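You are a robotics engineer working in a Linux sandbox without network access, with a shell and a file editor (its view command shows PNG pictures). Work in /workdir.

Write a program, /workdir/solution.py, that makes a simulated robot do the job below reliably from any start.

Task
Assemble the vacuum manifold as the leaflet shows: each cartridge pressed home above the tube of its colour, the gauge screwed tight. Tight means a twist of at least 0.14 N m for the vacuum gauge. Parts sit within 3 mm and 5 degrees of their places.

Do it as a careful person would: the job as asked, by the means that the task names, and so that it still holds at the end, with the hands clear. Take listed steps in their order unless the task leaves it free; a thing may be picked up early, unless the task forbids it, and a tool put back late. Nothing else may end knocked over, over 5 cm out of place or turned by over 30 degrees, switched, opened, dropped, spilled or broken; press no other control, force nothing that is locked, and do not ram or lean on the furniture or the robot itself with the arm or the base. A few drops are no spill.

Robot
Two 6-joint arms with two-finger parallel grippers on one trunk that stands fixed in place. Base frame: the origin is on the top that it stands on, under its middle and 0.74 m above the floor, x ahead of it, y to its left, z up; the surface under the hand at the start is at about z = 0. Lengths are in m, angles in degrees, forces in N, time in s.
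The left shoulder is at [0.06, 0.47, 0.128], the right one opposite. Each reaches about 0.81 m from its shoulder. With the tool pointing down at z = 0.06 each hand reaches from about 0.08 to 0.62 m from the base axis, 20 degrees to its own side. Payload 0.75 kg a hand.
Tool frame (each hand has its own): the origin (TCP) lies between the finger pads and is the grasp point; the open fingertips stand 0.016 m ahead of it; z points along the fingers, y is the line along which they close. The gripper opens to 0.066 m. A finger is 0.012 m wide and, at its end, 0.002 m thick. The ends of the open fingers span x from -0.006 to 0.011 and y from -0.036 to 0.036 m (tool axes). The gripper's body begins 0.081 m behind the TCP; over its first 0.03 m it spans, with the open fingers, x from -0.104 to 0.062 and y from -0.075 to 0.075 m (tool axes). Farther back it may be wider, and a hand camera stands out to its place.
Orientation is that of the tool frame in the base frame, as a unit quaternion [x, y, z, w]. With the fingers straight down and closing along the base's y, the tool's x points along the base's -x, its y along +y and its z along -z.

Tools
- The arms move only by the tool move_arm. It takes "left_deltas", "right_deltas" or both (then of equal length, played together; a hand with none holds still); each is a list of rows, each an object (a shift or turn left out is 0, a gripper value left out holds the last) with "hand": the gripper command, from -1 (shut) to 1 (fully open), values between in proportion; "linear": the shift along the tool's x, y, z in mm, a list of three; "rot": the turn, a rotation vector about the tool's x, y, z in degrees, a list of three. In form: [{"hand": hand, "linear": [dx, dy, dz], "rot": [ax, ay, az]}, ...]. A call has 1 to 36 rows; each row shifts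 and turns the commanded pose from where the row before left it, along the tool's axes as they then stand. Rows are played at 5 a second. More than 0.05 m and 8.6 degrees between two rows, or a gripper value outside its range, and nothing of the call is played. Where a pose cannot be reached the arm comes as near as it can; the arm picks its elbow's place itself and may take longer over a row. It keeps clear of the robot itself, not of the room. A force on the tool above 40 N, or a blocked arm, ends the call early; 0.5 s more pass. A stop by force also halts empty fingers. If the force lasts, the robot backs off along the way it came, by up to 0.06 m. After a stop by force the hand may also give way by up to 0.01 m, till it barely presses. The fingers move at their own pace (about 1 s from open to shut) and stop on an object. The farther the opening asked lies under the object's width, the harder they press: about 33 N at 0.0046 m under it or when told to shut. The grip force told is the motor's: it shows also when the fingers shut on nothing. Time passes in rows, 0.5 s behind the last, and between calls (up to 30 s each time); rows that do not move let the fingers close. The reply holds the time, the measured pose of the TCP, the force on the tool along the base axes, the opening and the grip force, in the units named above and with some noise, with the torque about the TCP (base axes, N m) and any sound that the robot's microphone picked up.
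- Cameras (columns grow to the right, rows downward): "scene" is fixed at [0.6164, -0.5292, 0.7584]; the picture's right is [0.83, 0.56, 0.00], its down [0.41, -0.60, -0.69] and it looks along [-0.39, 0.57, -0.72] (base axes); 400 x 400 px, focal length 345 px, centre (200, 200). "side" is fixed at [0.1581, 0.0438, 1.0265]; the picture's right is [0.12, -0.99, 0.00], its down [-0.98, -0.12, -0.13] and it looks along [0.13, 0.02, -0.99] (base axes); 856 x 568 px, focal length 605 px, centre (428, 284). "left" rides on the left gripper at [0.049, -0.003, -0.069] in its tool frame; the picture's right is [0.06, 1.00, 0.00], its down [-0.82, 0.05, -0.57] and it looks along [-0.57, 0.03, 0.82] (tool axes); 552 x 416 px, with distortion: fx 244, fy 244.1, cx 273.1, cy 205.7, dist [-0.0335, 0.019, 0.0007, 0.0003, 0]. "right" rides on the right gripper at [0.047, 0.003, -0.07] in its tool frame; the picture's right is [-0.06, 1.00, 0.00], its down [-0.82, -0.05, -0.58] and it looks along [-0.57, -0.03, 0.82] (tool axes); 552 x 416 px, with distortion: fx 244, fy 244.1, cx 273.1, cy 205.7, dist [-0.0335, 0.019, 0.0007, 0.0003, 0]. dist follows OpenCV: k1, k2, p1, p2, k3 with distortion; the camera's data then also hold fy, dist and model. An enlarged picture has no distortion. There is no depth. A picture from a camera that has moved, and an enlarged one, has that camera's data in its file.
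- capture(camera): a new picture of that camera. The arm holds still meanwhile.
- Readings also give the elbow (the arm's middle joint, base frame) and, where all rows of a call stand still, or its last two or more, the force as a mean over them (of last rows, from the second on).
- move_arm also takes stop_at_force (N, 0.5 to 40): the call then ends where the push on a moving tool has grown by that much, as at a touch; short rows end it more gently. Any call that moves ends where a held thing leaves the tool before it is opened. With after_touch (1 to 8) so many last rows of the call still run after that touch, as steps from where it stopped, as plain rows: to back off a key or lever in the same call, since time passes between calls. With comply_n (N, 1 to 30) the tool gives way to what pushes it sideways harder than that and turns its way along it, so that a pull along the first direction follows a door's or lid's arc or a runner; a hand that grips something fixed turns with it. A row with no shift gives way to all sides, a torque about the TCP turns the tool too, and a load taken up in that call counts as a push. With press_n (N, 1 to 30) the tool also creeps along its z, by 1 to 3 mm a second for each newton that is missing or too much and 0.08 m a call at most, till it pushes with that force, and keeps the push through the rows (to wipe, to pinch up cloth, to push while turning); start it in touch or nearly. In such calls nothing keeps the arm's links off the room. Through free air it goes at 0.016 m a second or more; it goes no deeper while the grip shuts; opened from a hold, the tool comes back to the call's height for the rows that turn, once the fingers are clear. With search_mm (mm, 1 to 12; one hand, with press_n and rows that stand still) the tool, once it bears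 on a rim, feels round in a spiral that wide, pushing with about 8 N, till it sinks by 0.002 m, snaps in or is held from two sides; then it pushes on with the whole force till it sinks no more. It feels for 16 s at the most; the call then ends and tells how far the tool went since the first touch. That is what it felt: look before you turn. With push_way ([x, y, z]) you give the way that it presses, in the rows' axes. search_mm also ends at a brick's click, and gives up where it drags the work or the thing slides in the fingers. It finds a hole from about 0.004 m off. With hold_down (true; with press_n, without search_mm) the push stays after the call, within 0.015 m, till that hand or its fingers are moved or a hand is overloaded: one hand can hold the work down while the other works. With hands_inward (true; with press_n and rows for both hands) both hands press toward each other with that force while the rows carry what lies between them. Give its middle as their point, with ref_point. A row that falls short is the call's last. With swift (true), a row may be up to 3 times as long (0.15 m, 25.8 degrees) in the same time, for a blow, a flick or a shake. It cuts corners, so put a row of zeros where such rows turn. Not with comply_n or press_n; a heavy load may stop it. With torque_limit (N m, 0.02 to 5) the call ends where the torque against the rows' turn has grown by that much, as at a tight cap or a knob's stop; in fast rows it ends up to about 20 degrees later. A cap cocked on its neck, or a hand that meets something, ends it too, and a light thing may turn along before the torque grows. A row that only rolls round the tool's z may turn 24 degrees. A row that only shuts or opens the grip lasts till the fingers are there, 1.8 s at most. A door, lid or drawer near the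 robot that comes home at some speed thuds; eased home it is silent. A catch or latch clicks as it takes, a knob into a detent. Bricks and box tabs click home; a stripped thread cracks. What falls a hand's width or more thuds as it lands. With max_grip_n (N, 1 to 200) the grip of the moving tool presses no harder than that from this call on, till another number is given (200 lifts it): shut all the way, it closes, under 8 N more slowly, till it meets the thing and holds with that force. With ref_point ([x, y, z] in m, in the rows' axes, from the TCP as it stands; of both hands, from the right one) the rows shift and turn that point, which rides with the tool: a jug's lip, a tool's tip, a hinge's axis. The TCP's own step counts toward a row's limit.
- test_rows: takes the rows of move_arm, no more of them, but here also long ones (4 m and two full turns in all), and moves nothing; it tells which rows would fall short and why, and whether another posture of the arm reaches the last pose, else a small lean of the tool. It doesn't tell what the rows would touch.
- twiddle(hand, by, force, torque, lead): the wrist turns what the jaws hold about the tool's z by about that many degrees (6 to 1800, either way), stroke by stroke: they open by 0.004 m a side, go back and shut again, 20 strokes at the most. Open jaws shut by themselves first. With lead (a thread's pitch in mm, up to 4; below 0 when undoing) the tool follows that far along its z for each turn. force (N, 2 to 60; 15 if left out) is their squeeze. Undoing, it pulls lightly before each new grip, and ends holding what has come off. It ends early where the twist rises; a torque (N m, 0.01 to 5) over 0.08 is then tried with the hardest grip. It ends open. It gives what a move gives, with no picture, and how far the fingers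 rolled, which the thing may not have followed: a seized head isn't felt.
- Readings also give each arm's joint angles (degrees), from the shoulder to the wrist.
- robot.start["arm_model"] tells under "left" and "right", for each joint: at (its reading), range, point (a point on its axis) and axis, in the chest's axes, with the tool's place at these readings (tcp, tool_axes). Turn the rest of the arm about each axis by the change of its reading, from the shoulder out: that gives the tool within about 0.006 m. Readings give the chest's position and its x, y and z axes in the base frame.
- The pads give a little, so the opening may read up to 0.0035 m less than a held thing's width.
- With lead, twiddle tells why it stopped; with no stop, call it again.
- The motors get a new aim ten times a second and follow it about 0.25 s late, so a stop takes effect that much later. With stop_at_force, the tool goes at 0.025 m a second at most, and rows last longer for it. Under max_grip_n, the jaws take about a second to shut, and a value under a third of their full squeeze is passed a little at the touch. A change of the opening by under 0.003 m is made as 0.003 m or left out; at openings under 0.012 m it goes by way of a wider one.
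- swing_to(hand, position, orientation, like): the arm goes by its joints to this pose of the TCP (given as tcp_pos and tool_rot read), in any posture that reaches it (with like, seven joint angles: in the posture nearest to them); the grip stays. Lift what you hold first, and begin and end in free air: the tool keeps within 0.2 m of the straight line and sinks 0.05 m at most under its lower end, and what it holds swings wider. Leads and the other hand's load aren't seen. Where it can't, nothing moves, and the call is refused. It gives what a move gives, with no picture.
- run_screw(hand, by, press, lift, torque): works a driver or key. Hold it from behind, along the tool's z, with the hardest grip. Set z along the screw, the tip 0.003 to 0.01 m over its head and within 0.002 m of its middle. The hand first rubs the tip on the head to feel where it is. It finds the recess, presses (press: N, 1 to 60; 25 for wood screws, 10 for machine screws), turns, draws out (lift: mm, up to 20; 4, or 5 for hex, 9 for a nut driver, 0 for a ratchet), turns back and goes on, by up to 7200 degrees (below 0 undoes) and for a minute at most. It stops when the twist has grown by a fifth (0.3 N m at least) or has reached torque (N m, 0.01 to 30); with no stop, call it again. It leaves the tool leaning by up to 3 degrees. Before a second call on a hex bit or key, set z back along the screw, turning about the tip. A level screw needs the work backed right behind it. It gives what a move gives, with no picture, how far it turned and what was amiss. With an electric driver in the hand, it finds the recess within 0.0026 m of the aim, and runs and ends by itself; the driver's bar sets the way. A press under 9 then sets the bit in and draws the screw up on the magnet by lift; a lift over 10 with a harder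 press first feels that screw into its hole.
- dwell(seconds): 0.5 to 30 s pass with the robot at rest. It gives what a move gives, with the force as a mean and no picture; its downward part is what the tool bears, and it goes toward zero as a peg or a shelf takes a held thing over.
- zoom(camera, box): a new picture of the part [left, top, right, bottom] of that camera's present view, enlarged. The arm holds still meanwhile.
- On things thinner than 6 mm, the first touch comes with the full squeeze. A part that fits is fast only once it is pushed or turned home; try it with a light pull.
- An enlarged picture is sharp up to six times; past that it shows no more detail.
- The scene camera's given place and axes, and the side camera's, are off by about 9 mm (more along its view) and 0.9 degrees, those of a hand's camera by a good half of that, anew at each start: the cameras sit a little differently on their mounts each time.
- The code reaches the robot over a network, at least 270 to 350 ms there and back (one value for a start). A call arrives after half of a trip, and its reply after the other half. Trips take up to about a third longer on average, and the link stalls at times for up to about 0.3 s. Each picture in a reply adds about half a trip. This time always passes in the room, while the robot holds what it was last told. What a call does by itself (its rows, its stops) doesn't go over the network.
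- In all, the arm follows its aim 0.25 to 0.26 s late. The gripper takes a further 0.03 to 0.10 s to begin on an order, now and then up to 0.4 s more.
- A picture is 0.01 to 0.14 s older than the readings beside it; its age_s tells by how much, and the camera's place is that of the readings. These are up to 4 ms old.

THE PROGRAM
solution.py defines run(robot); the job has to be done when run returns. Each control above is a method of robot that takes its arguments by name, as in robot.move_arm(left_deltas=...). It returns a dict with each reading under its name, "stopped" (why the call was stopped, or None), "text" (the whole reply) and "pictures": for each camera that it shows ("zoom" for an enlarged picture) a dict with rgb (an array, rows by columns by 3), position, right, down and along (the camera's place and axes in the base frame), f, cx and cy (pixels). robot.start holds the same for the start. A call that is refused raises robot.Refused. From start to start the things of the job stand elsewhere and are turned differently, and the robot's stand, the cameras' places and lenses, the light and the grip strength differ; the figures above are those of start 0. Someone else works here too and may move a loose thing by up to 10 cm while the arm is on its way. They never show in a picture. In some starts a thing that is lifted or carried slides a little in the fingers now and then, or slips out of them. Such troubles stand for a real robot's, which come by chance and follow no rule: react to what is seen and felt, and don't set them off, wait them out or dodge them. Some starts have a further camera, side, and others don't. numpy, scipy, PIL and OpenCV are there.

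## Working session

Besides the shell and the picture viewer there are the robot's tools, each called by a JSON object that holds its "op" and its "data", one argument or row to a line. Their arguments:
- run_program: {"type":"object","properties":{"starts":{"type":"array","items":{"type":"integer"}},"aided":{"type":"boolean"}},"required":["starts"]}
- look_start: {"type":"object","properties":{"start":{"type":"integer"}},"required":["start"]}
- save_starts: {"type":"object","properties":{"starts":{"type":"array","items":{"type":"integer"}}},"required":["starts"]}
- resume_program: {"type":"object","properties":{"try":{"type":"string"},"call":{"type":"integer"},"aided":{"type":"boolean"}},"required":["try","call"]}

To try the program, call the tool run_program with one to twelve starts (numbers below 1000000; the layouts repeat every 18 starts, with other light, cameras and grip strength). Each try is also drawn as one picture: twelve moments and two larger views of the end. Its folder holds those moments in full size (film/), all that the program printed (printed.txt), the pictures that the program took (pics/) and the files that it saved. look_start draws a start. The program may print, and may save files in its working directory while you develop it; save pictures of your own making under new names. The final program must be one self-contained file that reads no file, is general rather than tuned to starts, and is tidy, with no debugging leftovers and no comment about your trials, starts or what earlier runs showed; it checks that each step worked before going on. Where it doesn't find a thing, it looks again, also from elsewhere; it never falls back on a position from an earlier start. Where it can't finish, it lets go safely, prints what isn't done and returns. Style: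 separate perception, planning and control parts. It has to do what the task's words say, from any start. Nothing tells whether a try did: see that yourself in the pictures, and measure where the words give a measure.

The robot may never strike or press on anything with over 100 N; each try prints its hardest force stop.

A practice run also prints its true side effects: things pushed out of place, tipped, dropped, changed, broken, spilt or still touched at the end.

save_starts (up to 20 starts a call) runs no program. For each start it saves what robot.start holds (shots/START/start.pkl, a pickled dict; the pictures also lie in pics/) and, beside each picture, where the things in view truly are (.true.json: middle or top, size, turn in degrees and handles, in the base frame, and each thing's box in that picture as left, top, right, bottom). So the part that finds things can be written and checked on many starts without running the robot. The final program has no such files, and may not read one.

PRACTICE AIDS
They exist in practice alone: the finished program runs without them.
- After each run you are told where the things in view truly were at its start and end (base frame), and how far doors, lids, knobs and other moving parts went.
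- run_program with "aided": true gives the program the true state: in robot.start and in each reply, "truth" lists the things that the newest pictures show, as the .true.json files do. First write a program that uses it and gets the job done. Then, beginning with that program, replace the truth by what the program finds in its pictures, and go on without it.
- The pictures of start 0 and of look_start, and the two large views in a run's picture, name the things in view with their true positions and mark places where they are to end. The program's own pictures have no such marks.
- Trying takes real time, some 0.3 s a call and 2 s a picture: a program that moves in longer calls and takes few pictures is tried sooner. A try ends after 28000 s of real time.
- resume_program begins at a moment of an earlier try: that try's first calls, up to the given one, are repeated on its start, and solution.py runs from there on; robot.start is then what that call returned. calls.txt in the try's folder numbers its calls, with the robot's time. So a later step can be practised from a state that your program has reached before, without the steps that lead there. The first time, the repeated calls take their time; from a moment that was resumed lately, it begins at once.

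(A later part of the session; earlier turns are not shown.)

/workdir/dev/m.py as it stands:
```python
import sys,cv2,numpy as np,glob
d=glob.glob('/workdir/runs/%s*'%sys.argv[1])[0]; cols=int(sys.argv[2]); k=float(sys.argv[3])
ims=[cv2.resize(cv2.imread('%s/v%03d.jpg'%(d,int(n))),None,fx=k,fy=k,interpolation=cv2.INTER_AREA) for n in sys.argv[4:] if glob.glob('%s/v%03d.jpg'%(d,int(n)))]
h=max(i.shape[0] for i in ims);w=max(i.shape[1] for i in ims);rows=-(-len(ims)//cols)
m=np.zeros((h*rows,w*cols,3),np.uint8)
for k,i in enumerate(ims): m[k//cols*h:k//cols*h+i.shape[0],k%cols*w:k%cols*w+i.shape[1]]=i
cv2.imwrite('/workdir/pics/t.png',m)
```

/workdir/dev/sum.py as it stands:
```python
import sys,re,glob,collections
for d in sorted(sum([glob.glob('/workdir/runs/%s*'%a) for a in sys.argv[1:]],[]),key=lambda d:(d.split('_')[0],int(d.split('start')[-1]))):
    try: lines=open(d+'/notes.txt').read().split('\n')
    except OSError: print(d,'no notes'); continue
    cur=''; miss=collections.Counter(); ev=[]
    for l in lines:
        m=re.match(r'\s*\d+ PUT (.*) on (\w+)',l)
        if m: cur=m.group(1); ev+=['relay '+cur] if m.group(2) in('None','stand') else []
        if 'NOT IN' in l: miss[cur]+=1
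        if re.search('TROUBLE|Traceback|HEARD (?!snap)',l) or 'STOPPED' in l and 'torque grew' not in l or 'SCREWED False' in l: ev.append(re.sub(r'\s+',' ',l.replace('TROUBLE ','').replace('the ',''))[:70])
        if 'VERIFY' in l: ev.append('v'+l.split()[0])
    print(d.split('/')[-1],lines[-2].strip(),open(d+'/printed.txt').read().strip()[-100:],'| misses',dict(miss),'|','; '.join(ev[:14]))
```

{"op": "run_program", "data": {
  "starts": [1,2,7,8,9,10,11,12,13,14,15,16],
  "aided": true
}}

```text
start 1: the program ran to its end; ended at 744 s after 337 calls; force stops 0; side effects: none; picture: runs/026_start1/film.png
truly, at the start (base frame, m): manifold tank middle [0.254, -0.043, 0.053], turned 87.0 degrees; collection rack middle [0.531, 0.261, 0.042], turned -138.0 degrees; manifold lid middle [0.038, 0.158, 0.016], turned 134.0 degrees; red collection tube middle [0.243, -0.321, 0.042], turned -78.0 degrees; yellow collection tube middle [0.253, -0.37, 0.042], turned -78.0 degrees; blue collection tube middle [0.232, -0.272, 0.042], turned -78.0 degrees; vacuum gauge middle [0.294, -0.418, 0.04], turned -78.0 degrees; red cartridge middle [0.385, -0.132, 0.008], turned -24.0 degrees; yellow cartridge middle [0.403, 0.008, 0.009], turned -153.0 degrees; blue cartridge middle [0.113, -0.002, 0.009], turned 133.0 degrees; cartridge stand middle [0.278, -0.344, 0.016], turned -78.0 degrees
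truly, at the end (base frame, m): manifold tank middle [0.254, -0.043, 0.053], turned 87.0 degrees; collection rack middle [0.252, -0.052, 0.056], turned 87.0 degrees; manifold lid middle [0.253, -0.053, 0.116], turned 87.0 degrees; red collection tube middle [0.248, -0.12, 0.057], turned -123.0 degrees; yellow collection tube middle [0.249, -0.086, 0.057], turned -112.0 degrees; blue collection tube middle [0.251, -0.051, 0.057], turned -134.0 degrees; vacuum gauge middle [0.256, 0.017, 0.14], turned -21.0 degrees; red cartridge middle [0.249, -0.121, 0.157], turned -38.0 degrees; yellow cartridge middle [0.251, -0.087, 0.157], turned 178.0 degrees; blue cartridge middle [0.253, -0.053, 0.157], turned 130.0 degrees; cartridge stand middle [0.277, -0.345, 0.016], turned -78.0 degrees; green chloride ball middle [0.265, 0.912, 0.034], turned -90.0 degrees
The manifold is assembled.

start 2: the program ran to its end; ended at 810 s after 371 calls; force stops 0; side effects: none; picture: runs/026_start2/film.png
truly, at the start (base frame, m): manifold tank middle [0.267, 0.031, 0.053], turned -109.0 degrees; collection rack middle [0.337, 0.336, 0.042], turned -63.0 degrees; manifold lid middle [0.059, 0.256, 0.016], turned 31.0 degrees; red collection tube middle [0.207, -0.254, 0.042], turned -76.0 degrees; yellow collection tube middle [0.219, -0.303, 0.042], turned -76.0 degrees; blue collection tube middle [0.194, -0.206, 0.042], turned -76.0 degrees; vacuum gauge middle [0.261, -0.349, 0.04], turned -76.0 degrees; red cartridge middle [0.127, 0.0, 0.009], turned 169.0 degrees; yellow cartridge middle [0.067, -0.275, 0.009], turned 71.0 degrees; blue cartridge middle [0.388, -0.099, 0.009], turned 98.0 degrees; cartridge stand middle [0.243, -0.276, 0.016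], turned -76.0 degrees
truly, at the end (base frame, m): manifold tank middle [0.267, 0.031, 0.053], turned -109.0 degrees; collection rack middle [0.272, 0.041, 0.056], turned -109.0 degrees; manifold lid middle [0.27, 0.041, 0.116], turned -109.0 degrees; red collection tube middle [0.294, 0.105, 0.057], turned -55.0 degrees; yellow collection tube middle [0.283, 0.073, 0.057], turned -39.0 degrees; blue collection tube middle [0.273, 0.041, 0.057], turned -68.0 degrees; vacuum gauge middle [0.247, -0.025, 0.14], turned -39.0 degrees; red cartridge middle [0.292, 0.105, 0.157], turned -78.0 degrees; yellow cartridge middle [0.281, 0.073, 0.157], turned -42.0 degrees; blue cartridge middle [0.27, 0.041, 0.157], turned -48.0 degrees; cartridge stand middle [0.241, -0.28, 0.016], turned -76.0 degrees; top plate middle [0.225, 0.815, 0.014], turned -84.0 degrees
The manifold is assembled.

start 7: the program ran to its end; ended at 778 s after 346 calls; force stops 0; side effects: none; picture: runs/026_start7/film.png
truly, at the start (base frame, m): manifold tank middle [0.281, 0.079, 0.053], turned 1.0 degrees; collection rack middle [0.381, 0.356, 0.042], turned -76.0 degrees; manifold lid middle [0.102, 0.291, 0.016], turned -145.0 degrees; red collection tube middle [0.187, -0.213, 0.042], turned -88.0 degrees; yellow collection tube middle [0.188, -0.263, 0.042], turned -88.0 degrees; blue collection tube middle [0.185, -0.163, 0.042], turned -88.0 degrees; vacuum gauge middle [0.22, -0.317, 0.04], turned -88.0 degrees; red cartridge middle [0.347, -0.121, 0.009], turned 149.0 degrees; yellow cartridge middle [0.125, -0.028, 0.009], turned 68.0 degrees; blue cartridge middle [0.419, -0.184, 0.009], turned -86.0 degrees; cartridge stand middle [0.217, -0.242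, 0.016], turned -88.0 degrees; leaflet middle [0.607, 0.03, 0.133], turned -84.0 degrees
truly, at the end (base frame, m): manifold tank middle [0.281, 0.079, 0.053], turned 1.0 degrees; collection rack middle [0.268, 0.077, 0.056], turned 1.0 degrees; manifold lid middle [0.27, 0.078, 0.116], turned 1.0 degrees; red collection tube middle [0.2, 0.076, 0.057], turned -58.0 degrees; yellow collection tube middle [0.234, 0.076, 0.057], turned -58.0 degrees; blue collection tube middle [0.268, 0.077, 0.057], turned -70.0 degrees; vacuum gauge middle [0.34, 0.08, 0.14], turned -47.0 degrees; red cartridge middle [0.202, 0.076, 0.157], turned -38.0 degrees; yellow cartridge middle [0.236, 0.077, 0.157], turned -48.0 degrees; blue cartridge middle [0.27, 0.078, 0.157], turned -34.0 degrees; cartridge stand middle [0.217, -0.242, 0.016], turned -88.0 degrees; glassware stand middle [0.165, -0.83, 0.017], turned -90.0 degrees
The manifold is assembled.

start 8: the program ran to its end; ended at 841 s after 379 calls; force stops 0; side effects: none; picture: runs/026_start8/film.png
truly, at the start (base frame, m): manifold tank middle [0.328, 0.063, 0.053], turned 94.0 degrees; collection rack middle [0.448, 0.372, 0.042], turned -101.0 degrees; manifold lid middle [0.076, 0.207, 0.016], turned -120.0 degrees; red collection tube middle [0.223, -0.18, 0.042], turned -94.0 degrees; yellow collection tube middle [0.22, -0.23, 0.042], turned -94.0 degrees; blue collection tube middle [0.226, -0.13, 0.042], turned -94.0 degrees; vacuum gauge middle [0.246, -0.287, 0.04], turned -94.0 degrees; red cartridge middle [0.444, 0.075, 0.009], turned 96.0 degrees; yellow cartridge middle [0.449, -0.258, 0.009], turned -170.0 degrees; blue cartridge middle [0.384, -0.156, 0.009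], turned -50.0 degrees; cartridge stand middle [0.251, -0.212, 0.016], turned -94.0 degrees; leaflet middle [0.602, 0.009, 0.133], turned -90.0 degrees
truly, at the end (base frame, m): manifold tank middle [0.327, 0.063, 0.053], turned 94.0 degrees; collection rack middle [0.327, 0.052, 0.056], turned 94.0 degrees; manifold lid middle [0.327, 0.052, 0.116], turned 94.0 degrees; red collection tube middle [0.331, -0.017, 0.057], turned -146.0 degrees; yellow collection tube middle [0.329, 0.018, 0.057], turned -146.0 degrees; blue collection tube middle [0.327, 0.052, 0.057], turned -16.0 degrees; vacuum gauge middle [0.323, 0.121, 0.14], turned 84.0 degrees; red cartridge middle [0.332, -0.016, 0.157], turned -143.0 degrees; yellow cartridge middle [0.329, 0.018, 0.157], turned 164.0 degrees; blue cartridge middle [0.327, 0.051, 0.157], turned 174.0 degrees; glassware stand middle [0.165, -0.83, 0.017], turned -90.0 degrees; cartridge stand middle [0.25, -0.213, 0.016], turned -94.0 degrees
The manifold is assembled.

start 9: the program ran to its end; ended at 985 s after 325 calls; force stops 0; side effects: none; picture: runs/026_start9/film.png
truly, at the start (base frame, m): manifold tank middle [0.299, 0.038, 0.053], turned 0.0 degrees; collection rack middle [0.443, 0.198, 0.042], turned -92.0 degrees; manifold lid middle [0.173, 0.249, 0.016], turned -78.0 degrees; red collection tube middle [0.23, -0.237, 0.042], turned -101.0 degrees; yellow collection tube middle [0.221, -0.286, 0.042], turned -101.0 degrees; blue collection tube middle [0.24, -0.188, 0.042], turned -101.0 degrees; vacuum gauge middle [0.239, -0.346, 0.04], turned -101.0 degrees; red cartridge middle [0.227, -0.087, 0.009], turned -94.0 degrees; yellow cartridge middle [0.356, -0.073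, 0.009], turned 129.0 degrees; blue cartridge middle [0.383, -0.165, 0.009], turned 5.0 degrees; cartridge stand middle [0.254, -0.273, 0.016], turned -101.0 degrees; leaflet middle [0.605, -0.01, 0.133], turned -90.0 degrees
truly, at the end (base frame, m): manifold tank middle [0.299, 0.038, 0.053], turned 0.0 degrees; collection rack middle [0.29, 0.037, 0.056], turned 0.0 degrees; manifold lid middle [0.289, 0.037, 0.116], turned 0.0 degrees; red collection tube middle [0.222, 0.038, 0.057], turned -72.0 degrees; yellow collection tube middle [0.255, 0.038, 0.057], turned -60.0 degrees; blue collection tube middle [0.291, 0.037, 0.057], turned -72.0 degrees; vacuum gauge middle [0.359, 0.037, 0.14], turned -91.0 degrees; red cartridge middle [0.221, 0.037, 0.157], turned -149.0 degrees; yellow cartridge middle [0.296, -0.019, 0.009], turned 76.0 degrees; blue cartridge middle [0.383, -0.165, 0.009], turned 5.0 degrees; cartridge stand middle [0.253, -0.273, 0.016], turned -101.0 degrees; top plate middle [0.275, 0.865, 0.014], turned -84.0 degrees
Stopped because no hand can bring the yellow cartridge to its place. Not done: yellow cartridge, blue cartridge.

start 10: the program ran to its end; ended at 694 s after 324 calls; force stops 0; side effects: none; picture: runs/026_start10/film.png
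truly, at the start (base frame, m): manifold tank middle [0.251, -0.09, 0.053], turned 21.0 degrees; collection rack middle [0.299, 0.115, 0.042], turned 35.0 degrees; manifold lid middle [0.115, 0.125, 0.016], turned 80.0 degrees; red collection tube middle [0.215, -0.275, 0.042], turned -90.0 degrees; yellow collection tube middle [0.215, -0.325, 0.042], turned -90.0 degrees; blue collection tube middle [0.215, -0.225, 0.042], turned -90.0 degrees; vacuum gauge middle [0.245, -0.38, 0.04], turned -90.0 degrees; red cartridge middle [0.082, -0.228, 0.009], turned -165.0 degrees; yellow cartridge middle [0.381, -0.379, 0.009], turned -69.0 degrees; blue cartridge middle [0.363, -0.261, 0.009], turned 49.0 degrees; cartridge stand middle [0.245, -0.305, 0.016], turned -90.0 degrees
truly, at the end (base frame, m): manifold tank middle [0.252, -0.09, 0.053], turned 21.0 degrees; collection rack middle [0.241, -0.095, 0.056], turned 21.0 degrees; manifold lid middle [0.241, -0.095, 0.116], turned 21.0 degrees; red collection tube middle [0.177, -0.12, 0.057], turned -30.0 degrees; yellow collection tube middle [0.21, -0.107, 0.057], turned -31.0 degrees; blue collection tube middle [0.241, -0.096, 0.057], turned -39.0 degrees; vacuum gauge middle [0.307, -0.07, 0.14], turned -58.0 degrees; red cartridge middle [0.178, -0.119, 0.157], turned 160.0 degrees; yellow cartridge middle [0.21, -0.107, 0.157], turned -18.0 degrees; blue cartridge middle [0.241, -0.095, 0.157], turned -39.0 degrees; cartridge stand middle [0.245, -0.306, 0.016], turned -90.0 degrees; top plate middle [0.225, 0.815, 0.014], turned -84.0 degrees; purple sodium ball middle [0.275, 0.912, 0.034], turned -90.0 degrees
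The manifold is assembled.

start 11: the program ran to its end; ended at 732 s after 335 calls; force stops 0; side effects: none; picture: runs/026_start11/film.png
truly, at the start (base frame, m): manifold tank middle [0.293, -0.083, 0.053], turned -23.0 degrees; collection rack middle [0.404, 0.167, 0.042], turned -79.0 degrees; manifold lid middle [0.228, 0.077, 0.016], turned -12.0 degrees; red collection tube middle [0.305, -0.269, 0.042], turned -93.0 degrees; yellow collection tube middle [0.303, -0.319, 0.042], turned -93.0 degrees; blue collection tube middle [0.308, -0.219, 0.042], turned -93.0 degrees; vacuum gauge middle [0.331, -0.375, 0.04], turned -93.0 degrees; red cartridge middle [0.26, -0.51, 0.009], turned -75.0 degrees; yellow cartridge middle [0.114, -0.156, 0.009], turned 111.0 degrees; blue cartridge middle [0.217, -0.331, 0.009], turned -39.0 degrees; cartridge stand middle [0.334, -0.3, 0.016], turned -93.0 degrees
truly, at the end (base frame, m): manifold tank middle [0.293, -0.083, 0.053], turned -23.0 degrees; collection rack middle [0.282, -0.079, 0.056], turned -23.0 degrees; manifold lid middle [0.284, -0.08, 0.116], turned -23.0 degrees; red collection tube middle [0.219, -0.054, 0.057], turned -65.0 degrees; yellow collection tube middle [0.25, -0.066, 0.057], turned -44.0 degrees; blue collection tube middle [0.282, -0.079, 0.057], turned -73.0 degrees; vacuum gauge middle [0.348, -0.108, 0.14], turned -49.0 degrees; red cartridge middle [0.221, -0.053, 0.157], turned -172.0 degrees; yellow cartridge middle [0.252, -0.067, 0.157], turned -47.0 degrees; blue cartridge middle [0.283, -0.08, 0.157], turned -43.0 degrees; cartridge stand middle [0.332, -0.302, 0.016], turned -92.0 degrees
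The manifold is assembled.

start 12: the program ran to its end; ended at 781 s after 359 calls; force stops 0; side effects: none; picture: runs/026_start12/film.png
truly, at the start (base frame, m): manifold tank middle [0.326, -0.07, 0.053], turned -78.0 degrees; collection rack middle [0.466, 0.041, 0.042], turned 102.0 degrees; manifold lid middle [0.241, 0.242, 0.016], turned 158.0 degrees; red collection tube middle [0.393, -0.332, 0.042], turned -77.0 degrees; yellow collection tube middle [0.404, -0.381, 0.042], turned -77.0 degrees; blue collection tube middle [0.381, -0.283, 0.042], turned -77.0 degrees; vacuum gauge middle [0.446, -0.428, 0.04], turned -77.0 degrees; red cartridge middle [0.49, -0.116, 0.008], turned -115.0 degrees; yellow cartridge middle [0.176, -0.09, 0.009], turned 145.0 degrees; blue cartridge middle [0.209, -0.202, 0.009], turned -122.0 degrees; cartridge stand middle [0.429, -0.355, 0.016], turned -77.0 degrees; top plate middle [0.325, 0.765, 0.014], turned -84.0 degrees
truly, at the end (base frame, m): manifold tank middle [0.326, -0.07, 0.053], turned -78.0 degrees; collection rack middle [0.323, -0.061, 0.056], turned -78.0 degrees; manifold lid middle [0.324, -0.06, 0.116], turned -79.0 degrees; red collection tube middle [0.309, 0.006, 0.057], turned -89.0 degrees; yellow collection tube middle [0.315, -0.028, 0.057], turned -89.0 degrees; blue collection tube middle [0.323, -0.06, 0.057], turned -98.0 degrees; vacuum gauge middle [0.337, -0.129, 0.14], turned -26.0 degrees; red cartridge middle [0.31, 0.007, 0.157], turned 173.0 degrees; yellow cartridge middle [0.317, -0.027, 0.157], turned -12.0 degrees; blue cartridge middle [0.323, -0.06, 0.157], turned -179.0 degrees; cartridge stand middle [0.428, -0.355, 0.016], turned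 -77.0 degrees; top plate middle [0.325, 0.765, 0.014], turned -84.0 degrees; green chloride ball middle [0.315, 0.862, 0.034], turned -90.0 degrees; purple sodium ball middle [0.375, 0.862, 0.034], turned -90.0 degrees
The manifold is assembled.

start 13: the program ran to its end; ended at 778 s after 357 calls; force stops 0; side effects: none; picture: runs/026_start13/film.png
truly, at the start (base frame, m): manifold tank middle [0.198, -0.003, 0.053], turned -165.0 degrees; collection rack middle [0.424, 0.349, 0.042], turned -44.0 degrees; manifold lid middle [0.103, 0.231, 0.016], turned -96.0 degrees; red collection tube middle [0.26, -0.19, 0.042], turned -94.0 degrees; yellow collection tube middle [0.256, -0.24, 0.042], turned -94.0 degrees; blue collection tube middle [0.263, -0.14, 0.042], turned -94.0 degrees; vacuum gauge middle [0.283, -0.296, 0.04], turned -94.0 degrees; red cartridge middle [0.397, -0.158, 0.009], turned -51.0 degrees; yellow cartridge middle [0.248, 0.166, 0.009], turned -97.0 degrees; blue cartridge middle [0.137, -0.157, 0.009], turned -20.0 degrees; cartridge stand middle [0.288, -0.222, 0.016], turned -94.0 degrees; leaflet middle [0.558, 0.016, 0.133], turned -88.0 degrees
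truly, at the end (base frame, m): manifold tank middle [0.198, -0.002, 0.053], turned -165.0 degrees; collection rack middle [0.209, 0.002, 0.056], turned -166.0 degrees; manifold lid middle [0.209, 0.002, 0.116], turned -165.0 degrees; red collection tube middle [0.275, 0.018, 0.057], turned -45.0 degrees; yellow collection tube middle [0.242, 0.01, 0.057], turned -34.0 degrees; blue collection tube middle [0.209, 0.001, 0.057], turned -45.0 degrees; vacuum gauge middle [0.141, -0.016, 0.14], turned 123.0 degrees; red cartridge middle [0.275, 0.019, 0.157], turned 2.0 degrees; yellow cartridge middle [0.242, 0.011, 0.157], turned 148.0 degrees; blue cartridge middle [0.209, 0.002, 0.157], turned -153.0 degrees; cartridge stand middle [0.285, -0.225, 0.016], turned -94.0 degrees; glassware stand middle [0.165, -0.83, 0.017], turned -90.0 degrees
The manifold is assembled.

start 14: the program ran to its end; ended at 354 s after 176 calls; force stops 0; side effects: none; picture: runs/026_start14/film.png
truly, at the start (base frame, m): manifold tank middle [0.354, -0.006, 0.053], turned 13.0 degrees; collection rack middle [0.417, 0.225, 0.042], turned 71.0 degrees; manifold lid middle [0.047, 0.261, 0.016], turned 118.0 degrees; red collection tube middle [0.181, -0.218, 0.042], turned -76.0 degrees; yellow collection tube middle [0.193, -0.266, 0.042], turned -76.0 degrees; blue collection tube middle [0.169, -0.169, 0.042], turned -76.0 degrees; vacuum gauge middle [0.235, -0.313, 0.04], turned -76.0 degrees; red cartridge middle [0.349, -0.139, 0.009], turned -80.0 degrees; yellow cartridge middle [0.308, 0.195, 0.009], turned -18.0 degrees; blue cartridge middle [0.365, -0.307, 0.009], turned -95.0 degrees; cartridge stand middle [0.217, -0.24, 0.016], turned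 -76.0 degrees; leaflet middle [0.615, 0.065, 0.133], turned -94.0 degrees
truly, at the end (base frame, m): manifold tank middle [0.354, -0.006, 0.053], turned 13.0 degrees; collection rack middle [0.343, -0.008, 0.056], turned 13.0 degrees; manifold lid middle [0.047, 0.261, 0.016], turned 118.0 degrees; red collection tube middle [0.276, -0.023, 0.057], turned -36.0 degrees; yellow collection tube middle [0.192, -0.267, 0.042], turned -78.0 degrees; blue collection tube middle [0.168, -0.169, 0.042], turned -76.0 degrees; vacuum gauge middle [0.234, -0.313, 0.04], turned -76.0 degrees; red cartridge middle [0.349, -0.139, 0.009], turned -80.0 degrees; yellow cartridge middle [0.308, 0.195, 0.009], turned -18.0 degrees; blue cartridge middle [0.365, -0.307, 0.009], turned -95.0 degrees; cartridge stand middle [0.217, -0.24, 0.016], turned -76.0 degrees; glassware stand middle [0.165, -0.83, 0.017], turned -90.0 degrees
                 ~~~~~~~~~~~~~~~~~~~~~~~^^^^^^^^^
  File "solution.py", line 150, in gravity
    T, axes, points = self.chain(q)
                      ~~~~~~~~~~^^^
  File "solution.py", line 131, in chain
    for axis, sign, angle in zip((EZ, EY, EY, EZ, EY, EZ), self.signs, q):
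                             ~~~^^^^^^^^^^^^^^^^^^^^^^^^^^^^^^^^^^^^^^^^^
TypeError: 'NoneType' object is not iterable

start 15: the program ran to its end; ended at 789 s after 358 calls; force stops 0; side effects: none; picture: runs/026_start15/film.png
truly, at the start (base frame, m): manifold tank middle [0.376, 0.143, 0.053], turned -124.0 degrees; collection rack middle [0.299, 0.437, 0.042], turned -54.0 degrees; manifold lid middle [0.152, 0.218, 0.016], turned -109.0 degrees; red collection tube middle [0.225, -0.203, 0.042], turned -97.0 degrees; yellow collection tube middle [0.219, -0.253, 0.042], turned -97.0 degrees; blue collection tube middle [0.232, -0.154, 0.042], turned -97.0 degrees; vacuum gauge middle [0.242, -0.311, 0.04], turned -97.0 degrees; red cartridge middle [0.314, -0.081, 0.009], turned -21.0 degrees; yellow cartridge middle [0.215, -0.093, 0.009], turned -120.0 degrees; blue cartridge middle [0.275, -0.025, 0.008], turned -83.0 degrees; cartridge stand middle [0.251, -0.237, 0.016], turned -97.0 degrees; leaflet middle [0.628, 0.014, 0.133], turned -92.0 degrees
truly, at the end (base frame, m): manifold tank middle [0.376, 0.143, 0.053], turned -124.0 degrees; collection rack middle [0.383, 0.151, 0.056], turned -124.0 degrees; manifold lid middle [0.382, 0.153, 0.116], turned -124.0 degrees; red collection tube middle [0.422, 0.208, 0.057], turned 40.0 degrees; yellow collection tube middle [0.403, 0.18, 0.057], turned 41.0 degrees; blue collection tube middle [0.384, 0.152, 0.057], turned -50.0 degrees; vacuum gauge middle [0.343, 0.095, 0.14], turned -104.0 degrees; red cartridge middle [0.42, 0.209, 0.157], turned 152.0 degrees; yellow cartridge middle [0.401, 0.181, 0.157], turned 47.0 degrees; blue cartridge middle [0.382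, 0.153, 0.157], turned -179.0 degrees; cartridge stand middle [0.251, -0.237, 0.016], turned -97.0 degrees; glassware stand middle [0.165, -0.83, 0.017], turned -90.0 degrees
The manifold is assembled.

start 16: the program ran to its end; ended at 760 s after 329 calls; force stops 0; side effects: none; picture: runs/026_start16/film.png
truly, at the start (base frame, m): manifold tank middle [0.207, -0.017, 0.053], turned -154.0 degrees; collection rack middle [0.348, 0.168, 0.042], turned 7.0 degrees; manifold lid middle [0.177, 0.219, 0.016], turned 75.0 degrees; red collection tube middle [0.245, -0.309, 0.042], turned -83.0 degrees; yellow collection tube middle [0.251, -0.359, 0.042], turned -83.0 degrees; blue collection tube middle [0.238, -0.26, 0.042], turned -83.0 degrees; vacuum gauge middle [0.287, -0.41, 0.04], turned -83.0 degrees; red cartridge middle [0.302, -0.144, 0.009], turned -99.0 degrees; yellow cartridge middle [0.177, -0.158, 0.009], turned 24.0 degrees; blue cartridge middle [0.392, -0.076, 0.009], turned 161.0 degrees; cartridge stand middle [0.278, -0.335, 0.016], turned -83.0 degrees; top plate middle [0.275, 0.815, 0.014], turned -84.0 degrees
truly, at the end (base frame, m): manifold tank middle [0.207, -0.017, 0.053], turned -154.0 degrees; collection rack middle [0.216, -0.013, 0.056], turned -155.0 degrees; manifold lid middle [0.216, -0.014, 0.116], turned -154.0 degrees; red collection tube middle [0.278, 0.015, 0.057], turned -4.0 degrees; yellow collection tube middle [0.247, 0.001, 0.057], turned 6.0 degrees; blue collection tube middle [0.217, -0.012, 0.057], turned -18.0 degrees; vacuum gauge middle [0.153, -0.045, 0.14], turned -19.0 degrees; red cartridge middle [0.277, 0.016, 0.157], turned -179.0 degrees; yellow cartridge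 middle [0.247, 0.001, 0.157], turned 155.0 degrees; blue cartridge middle [0.215, -0.014, 0.157], turned -155.0 degrees; cartridge stand middle [0.276, -0.337, 0.016], turned -83.0 degrees; top plate middle [0.275, 0.815, 0.014], turned -84.0 degrees
The manifold is assembled.
```

```bash
cd /workdir; python3 dev/sum.py 026 | cut -c1-620; tail -32 runs/026_start14/notes.txt | grep -v "\^\^\|~~" | cut -c1-150
```

```text
026_start1 337 END t=744 The manifold is assembled. | misses {'rack': 1} | v305
026_start2 371 END t=810 The manifold is assembled. | misses {} | relay red cartridge
026_start7 346 END t=778 The manifold is assembled. | misses {} | 
026_start8 379 END t=841 The manifold is assembled. | misses {'blue cartridge': 1} | 
026_start9 325 END t=984 use no hand can bring the yellow cartridge to its place. Not done: yellow cartridge, blue cartridge. | misses {} | v295; 301 yellow cartridge is not where it was; v304; v306; 308 no hand can bring yellow cartridge to its place; v308; 310 no hand can bring yellow cartridge to its place; v310; 312 no hand can bring yellow cartridge to its place; v312; 314 no hand can bring yellow cartridge to its place; v314; 316 no hand can bring yellow cartridge to its place; v316
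026_start10 324 END t=694 The manifold is assembled. | misses {} | 
026_start11 335 END t=732 The manifold is assembled. | misses {} | 
026_start12 359 END t=781 The manifold is assembled. | misses {} | relay rack; v148; v298
026_start13 357 END t=777 The manifold is assembled. | misses {} | v253; v323
026_start14 176 END t=354            ~~~^^^^^^^^^^^^^^^^^^^^^^^^^^^^^^^^^^^^^^^^^
TypeError: 'NoneType' object is not iterable | misses {'rack': 2} | 135 yellow tube does not show in fingers; relay yellow tube; relay yellow tube; 174 STOPPED: stopped in row 2 (left hand): arm was blocked; commanded ; 174 left arm was stopped on its way; 176 Traceback (most recent call last):; Traceback (most recent call last):
026_start15 358 END t=789 The manifold is assembled. | misses {} | v298
026_start16 329 END t=760 The manifold is assembled. | misses {} | 
    self.watch()
  File "solution.py", line 2331, in f
    r=orig(self,*a,**k)
  File "solution.py", line 2007, in watch
    return self.scout.look(watcher, [*self.landmarks, self.thing]).seen
  File "solution.py", line 1760, in look
    shot = self.eyes.shoot(hand, close_on)
  File "solution.py", line 2331, in f
    r=orig(self,*a,**k)
  File "solution.py", line 976, in shoot
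    hand.read(camera_pose(picture) @ inverse(hand.mount.T))
  File "solution.py", line 763, in read
    self.posture = Posture(self, self.kinematics.solve(T))
  File "solution.py", line 713, in __init__
    self.hand, self.reading, self.terms = hand, reading, hand.error_terms(reading)
  File "solution.py", line 767, in error_terms
    return np.hstack([np.eye(6), np.diag(self.kinematics.gravity(reading))[:, 1:5]])
  File "solution.py", line 150, in gravity
    T, axes, points = self.chain(q)
  File "solution.py", line 131, in chain
    for axis, sign, angle in zip((EZ, EY, EY, EZ, EY, EZ), self.signs, q):
TypeError: 'NoneType' object is not iterable

176 END t=354
```

```bash
cd /workdir; awk '$1>=113 && $1<=176 && $1~/^[0-9]+$/' runs/026_start14/notes.txt | grep -vE "see (tank|stand|red tube)" | cut -c1-135 | head -90
```

```text
113   slide 18: off [0.4 0.1 0.9] 0.2° F [-0.7  0.8  4.2]
114   grip 0 -> 14.6 32.2
115   slide 44: off [-0.1 -0.5 -2.1] 0.6° F [ 2.   1.8 -5.6]
116   r MISS yellow tube q0.44 n131
117   choose yellow tube False  [0.192, -0.267, 0.083] z[0.046, 0.121] yaw-76.0 tilt0
117 PUT yellow tube on rack t=245 h 0 open 24 cost 0.1
119   r MISS yellow tube q0.50 n135
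120   choose yellow tube False  [0.311, -0.015, 0.162] z[0.125, 0.2] yaw-28.0 tilt1
121   r see rack q0.72 n206 moved [-0.5 -0.1 -0.1] [-0.1 -0.1  0. ]
122   slide 59: off [-0.4 -0.2 -4.3] 0.5° F [ 7.  12.9  1. ]
123   r see rack q0.54 n161 moved [-0.1  0.3 -0.3] [-0.1 -0.   0. ]
123   r MISS yellow tube q0.45 n148
123   foot [-1.7 -1.  43.9] tilt [0.  0.3] doubt 3.94 [0.309, -0.016, 0.099] z[0.062, 0.137] yaw-28.0 tilt1
123   WATCH
125   l see rack q0.71 n115 moved [-0.4  0.2 -0.6] [-0. -0.  0.]
125   l MISS red tube q0.38 n57
125   l MISS yellow tube q0.36 n44
126   r see rack q0.58 n162 moved [-0.3 -0.  -0.2] [-0.1  0.1  0. ]
126   r MISS yellow tube q0.42 n148
127   l see rack q0.71 n199 moved [-0.5 -0.  -0.3] [0.2 0.2 0.1]
127   l MISS yellow tube q0.36 n123
127   foot [-2.1 -1.1 45.1] tilt [-0.   0.2] doubt 3.94 [0.308, -0.016, 0.1] z[0.063, 0.138] yaw-28.0 tilt0
127   WATCH
129   l see rack q0.60 n141 moved [-0.4 -0.   0.6] [ 0.  0. -0.]
129   l MISS red tube q0.37 n61
129   l MISS yellow tube q0.38 n43
130   r see rack q0.59 n162 moved [0.1 0.2 0.1] [-0.1 -0.   0. ]
130   r MISS yellow tube q0.40 n149
131   l see rack q0.65 n145 moved [-0.2 -0.   0.2] [ 0.2 -0.1  0.1]
131   l MISS red tube q0.45 n134
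131   l MISS yellow tube q0.37 n115
131   foot [-2.4 -1.  46.1] tilt [-0.1 -0. ] doubt 3.94 [0.308, -0.016, 0.101] z[0.064, 0.139] yaw-28.0 tilt0
131   WATCH
133   l see rack q0.64 n124 moved [-0.3 -0.1  0.6] [-0.   0.1  0.1]
133   l MISS red tube q0.39 n62
133   l MISS yellow tube q0.32 n54
134   r see rack q0.59 n162 moved [-0.  -0.3 -0.1] [-0.1  0.   0. ]
134   r MISS yellow tube q0.49 n147
135   l see rack q0.70 n150 moved [-0.2 -0.3  0.1] [-0.   0.1  0. ]
135   l MISS yellow tube q0.34 n142
135   foot [-2.6 -0.8 46.8] tilt [-0.2 -0.1] doubt 3.94 [0.307, -0.016, 0.102] z[0.064, 0.139] yaw-28.0 tilt0
135 TROUBLE the yellow tube does not show in the fingers
135 PUT yellow tube on stand t=274 h 0 open 30 cost 0.0
138   r MISS yellow tube q0.45 n131
139   choose yellow tube False  [0.194, -0.267, 0.089] z[0.051, 0.126] yaw-77.0 tilt0
140   r see gauge q0.71 n87 moved [ 0.6 -0.1 -0.9] [-0.  -0.3  0. ]
141   slide 12: off [-0.3 -0.5 -0.2] 0.3° F [ 0.7 -0.5  3.8]
142   r see gauge q0.63 n127 moved [ 0.1 -0.  -0. ] [-0.3  0.2  0. ]
142   r MISS yellow tube q0.37 n149
142   foot [-1.1 -0.1 35.1] tilt [-0.2  0. ] doubt 3.94 [0.191, -0.267, 0.077] z[0.04, 0.115] yaw-77.0 tilt0
142   WATCH
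144   l see gauge q0.64 n50 moved [-0.2 -0.1 -0.3] [ 0.1 -0.1 -0.1]
144   l see blue tube q0.53 n72 moved [ 0.3 -1.5  0.4] [-1.5  0.1  0. ]
144   l MISS yellow tube q0.37 n40
145   r see gauge q0.61 n127 moved [0.1 0.  0. ] [-0.   0.1  0. ]
145   r MISS yellow tube q0.35 n149
146   l see gauge q0.55 n170 moved [-0.3 -0.5  0.4] [ 0.2  0.1 -0. ]
146   l see blue tube q0.79 n69 moved [-0.  -0.  -0.6] [ 1.  -0.1  0. ]
146   l MISS yellow tube q0.36 n125
146   foot [-1.6 -0.7 34.2] tilt [-0.1  0. ] doubt 3.94 [0.191, -0.268, 0.076] z[0.039, 0.114] yaw-77.0 tilt0
146   WATCH
147   slide 60: off [-0.7  0.2 -7.4] 0.8° F [ 1.4 -2.1 -6.2]
150   r see gauge q0.60 n127 moved [ 0.1  0.1 -0. ] [-0. -0.  0.]
150   r MISS yellow tube q0.32 n150
151   foot [-2.  -0.9 33.6] tilt [-0.1  0.1] doubt 3.94 [0.19, -0.268, 0.075] z[0.038, 0.113] yaw-77.0 tilt0
151   WATCH
153 PUT yellow tube on stand t=314 h 0 open 30 cost 0.0
156   r see yellow tube q0.50 n133 moved [0.6 0.3 0.1] [ 0.3 -0.5  0. ]
157   r see gauge q0.70 n89 moved [ 0.1  0.  -0.2] [ 0.  -0.1  0. ]
158   slide 11: off [0.8 0.6 1.3] 0.6° F [ 0.8 -0.6  4. ]
159   r see gauge q0.62 n127 moved [ 0.1 -0.  -0. ] [-0.  0.  0.]
159   r see yellow tube q0.53 n151 moved [ 0.   0.  -0.1] [-0.  0.  0.]
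159   foot [ 0.3  1.1 36.3] tilt [-0.4 -0.2] doubt 0.43 [0.192, -0.266, 0.078] z[0.041, 0.116] yaw-77.0 tilt0
159   WATCH
162   r see gauge q0.60 n127 moved [ 0.1  0.1 -0. ] [-0.  0.  0.]
162   r see yellow tube q0.53 n150 moved [-0. -0.  0.] [0. 0. 0.]
163   foot [-0.   0.7 35.5] tilt [-0.3 -0.1] doubt 0.37 [0.192, -0.267, 0.077] z[0.04, 0.115] yaw-77.0 tilt1
164   slide 19: off [1.4 2.1 6.6] 1.1° F [-1.1 -2.7 14.4]
165   r see gauge q0.59 n124 moved [ 0.  0. -0.] [-0.  0.  0.]
165   r see yellow tube q0.53 n117 moved [-0.5 -0.6 -0.1] [-1.5  1.3 -0. ]
166   foot [-0.   1.6 23.5] tilt [0.5 0.7] doubt 0.63 [0.192, -0.265, 0.066] z[0.028, 0.103] yaw-77.0 tilt1
166   IN 23.5 + 0.0
167   slide 24: off [1.4 0.5 3.3] 0.4° F [0.3 0.1 4.2]
168   slide 4: off [ 0.5 -0.1  0.7] 0.3° F [1.6 0.3 3.1]
169   slide 0: off [ 0.  -0.  -0.3] 0.2° F [-1.  -1.  -2.3]
170   grip 30 -> 29.6 0.1
171   slide 60: off [-0.3  0.5  1.7] 0.3° F [ 1.1  2.4 -4.8]
172   r see gauge q0.65 n118 moved [ 0.   0.  -0.1] [0. 0. 0.]
172   r see blue tube q0.54 n21 moved [0.1 0.9 0.9] [-0.1  0.   0. ]
172   r see yellow tube q0.77 n193 moved [ 0.4  0.1 -1.1] [ 0. -0.  0.]
```

View /workdir/runs/026_start14/film.png

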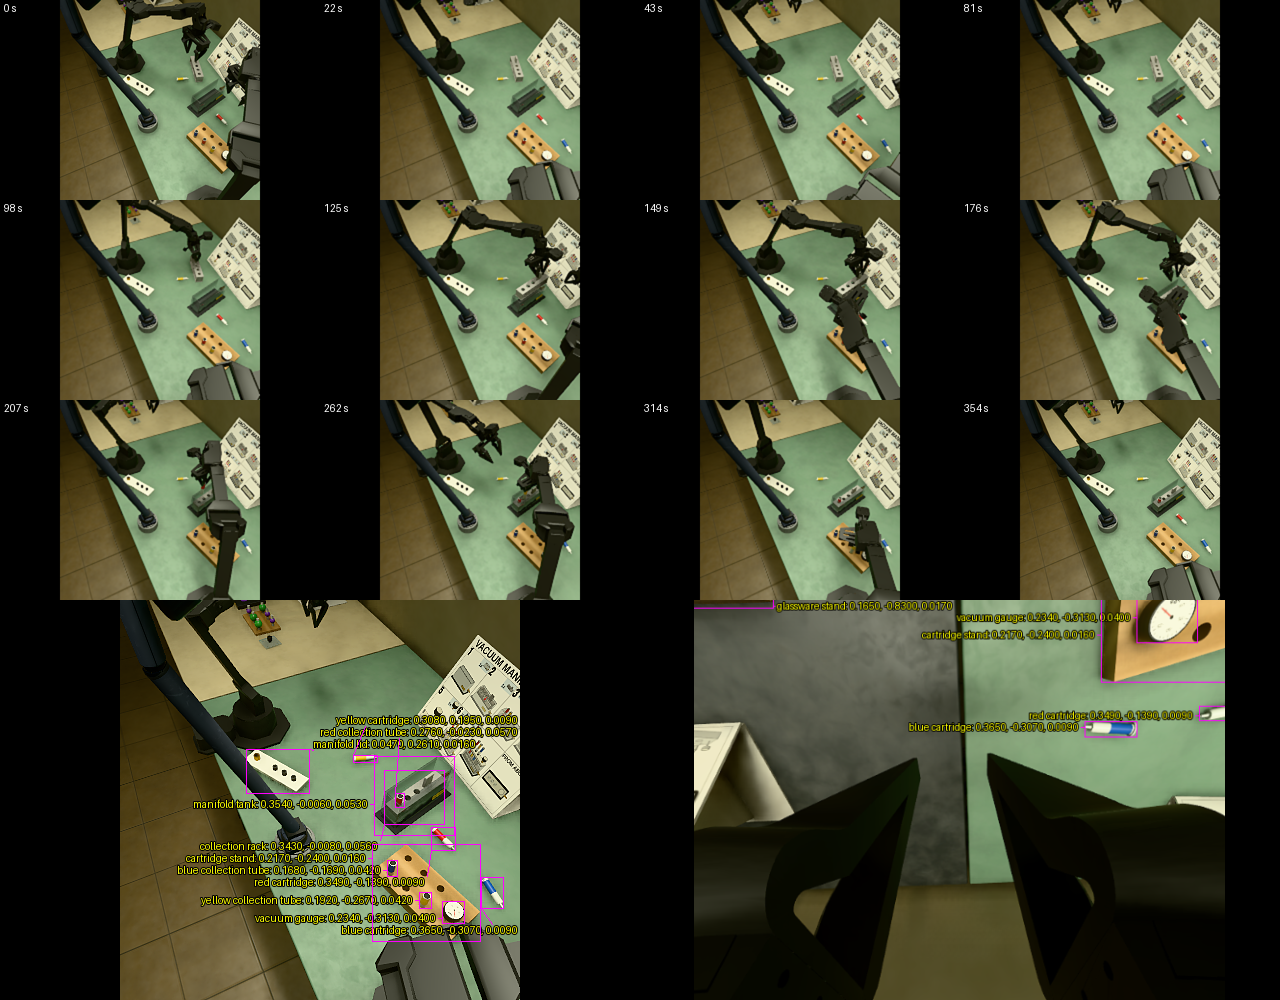

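```bash
cd /workdir; python3 - <<'E'
import pickle,numpy as np
np.set_printoptions(precision=0,suppress=True)
L=pickle.load(open('runs/026_start14/log.pkl','rb'))
for n in L['notes']:
    if n[0]=='move' and n[1]=='left' and n[-1]>=143: print(n[-1],np.degrees(n[2]),np.degrees(n[3]),np.degrees(n[4]))
for i in (152,174,175):
    n,kw,r=L['log'][i-1]; print(i,n,[l[:330] for l in r['text'].split('\n') if 'out of' in l or 'stopped' in l or 'left_joint' in l])
E
python3 dev/m.py 026_start14 4 0.42 116 123 127 131
```

```text
143 [-18. -23. 102.  -1. 104. -20.] [ 75.  16.  88.  14.  29. -75.] [ 75.  16.  89.  13.  29. -75.]
147 [ 75.  16.  88.  13.  29. -75.] [ 75.  15.  79.   9.  40. -71.] [ 75.  15.  79.   9.  40. -71.]
148 [ 75.  15.  79.   9.  40. -71.] [113.  52.  47. -74.  84.  -7.] [129.   9.  46. -52.  81. -24.]
152 [129.  10.  45. -52.  81. -24.] [  52.   31.   73.   61.   61. -151.] [ 58.  -7.  14.  33. 101. -47.]
154 [ 58.  -7.  14.  33. 101. -47.] [-18. -22. 101.  -2. 104. -20.] [ 59.  -7.  14.  32. 101. -47.]
160 [ 59.  -8.  15.  32. 101. -47.] [ 61.  25.  62.  31.  66. -66.] [-62. -24.  39. 171. 116. -59.]
174 [-53. -24.  39. 141. 114. -61.] [-18. -22. 101.  -2. 104. -20.] [-82. -25.  41. 160. 118. -54.]
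176 [-77. -25.  41. 156. 117. -55.] [-18. -22. 101.  -2. 104. -20.] [-12. -21.  99.  -1. 104. -19.]
152 move_arm ['left_joint angles: [58.4, -7.1, 0.0, 13.9, 33.0, 101.5, -46.6]', 'left hand out of reach, approached as far as the arm can: row 9 (row 9: the arm is stretched; short by 0.011 m and 1.0 degrees)']
174 move_arm ['left_joint angles: [-81.9, -25.1, 0.0, 40.9, 160.1, 117.8, -54.3]', 'left hand out of reach, approached as far as the arm can: row 1 (row 1: joint 4 at its end (1 is at the shoulder); short by 0.038 m and 7.0 degrees)', 'stopped in row 2 (left hand): the arm was blocked; the commanded pose is now the measured one']
175 move_arm ['left_joint angles: [-81.5, -25.1, 0.0, 40.8, 160.2, 117.7, -54.2]']
```

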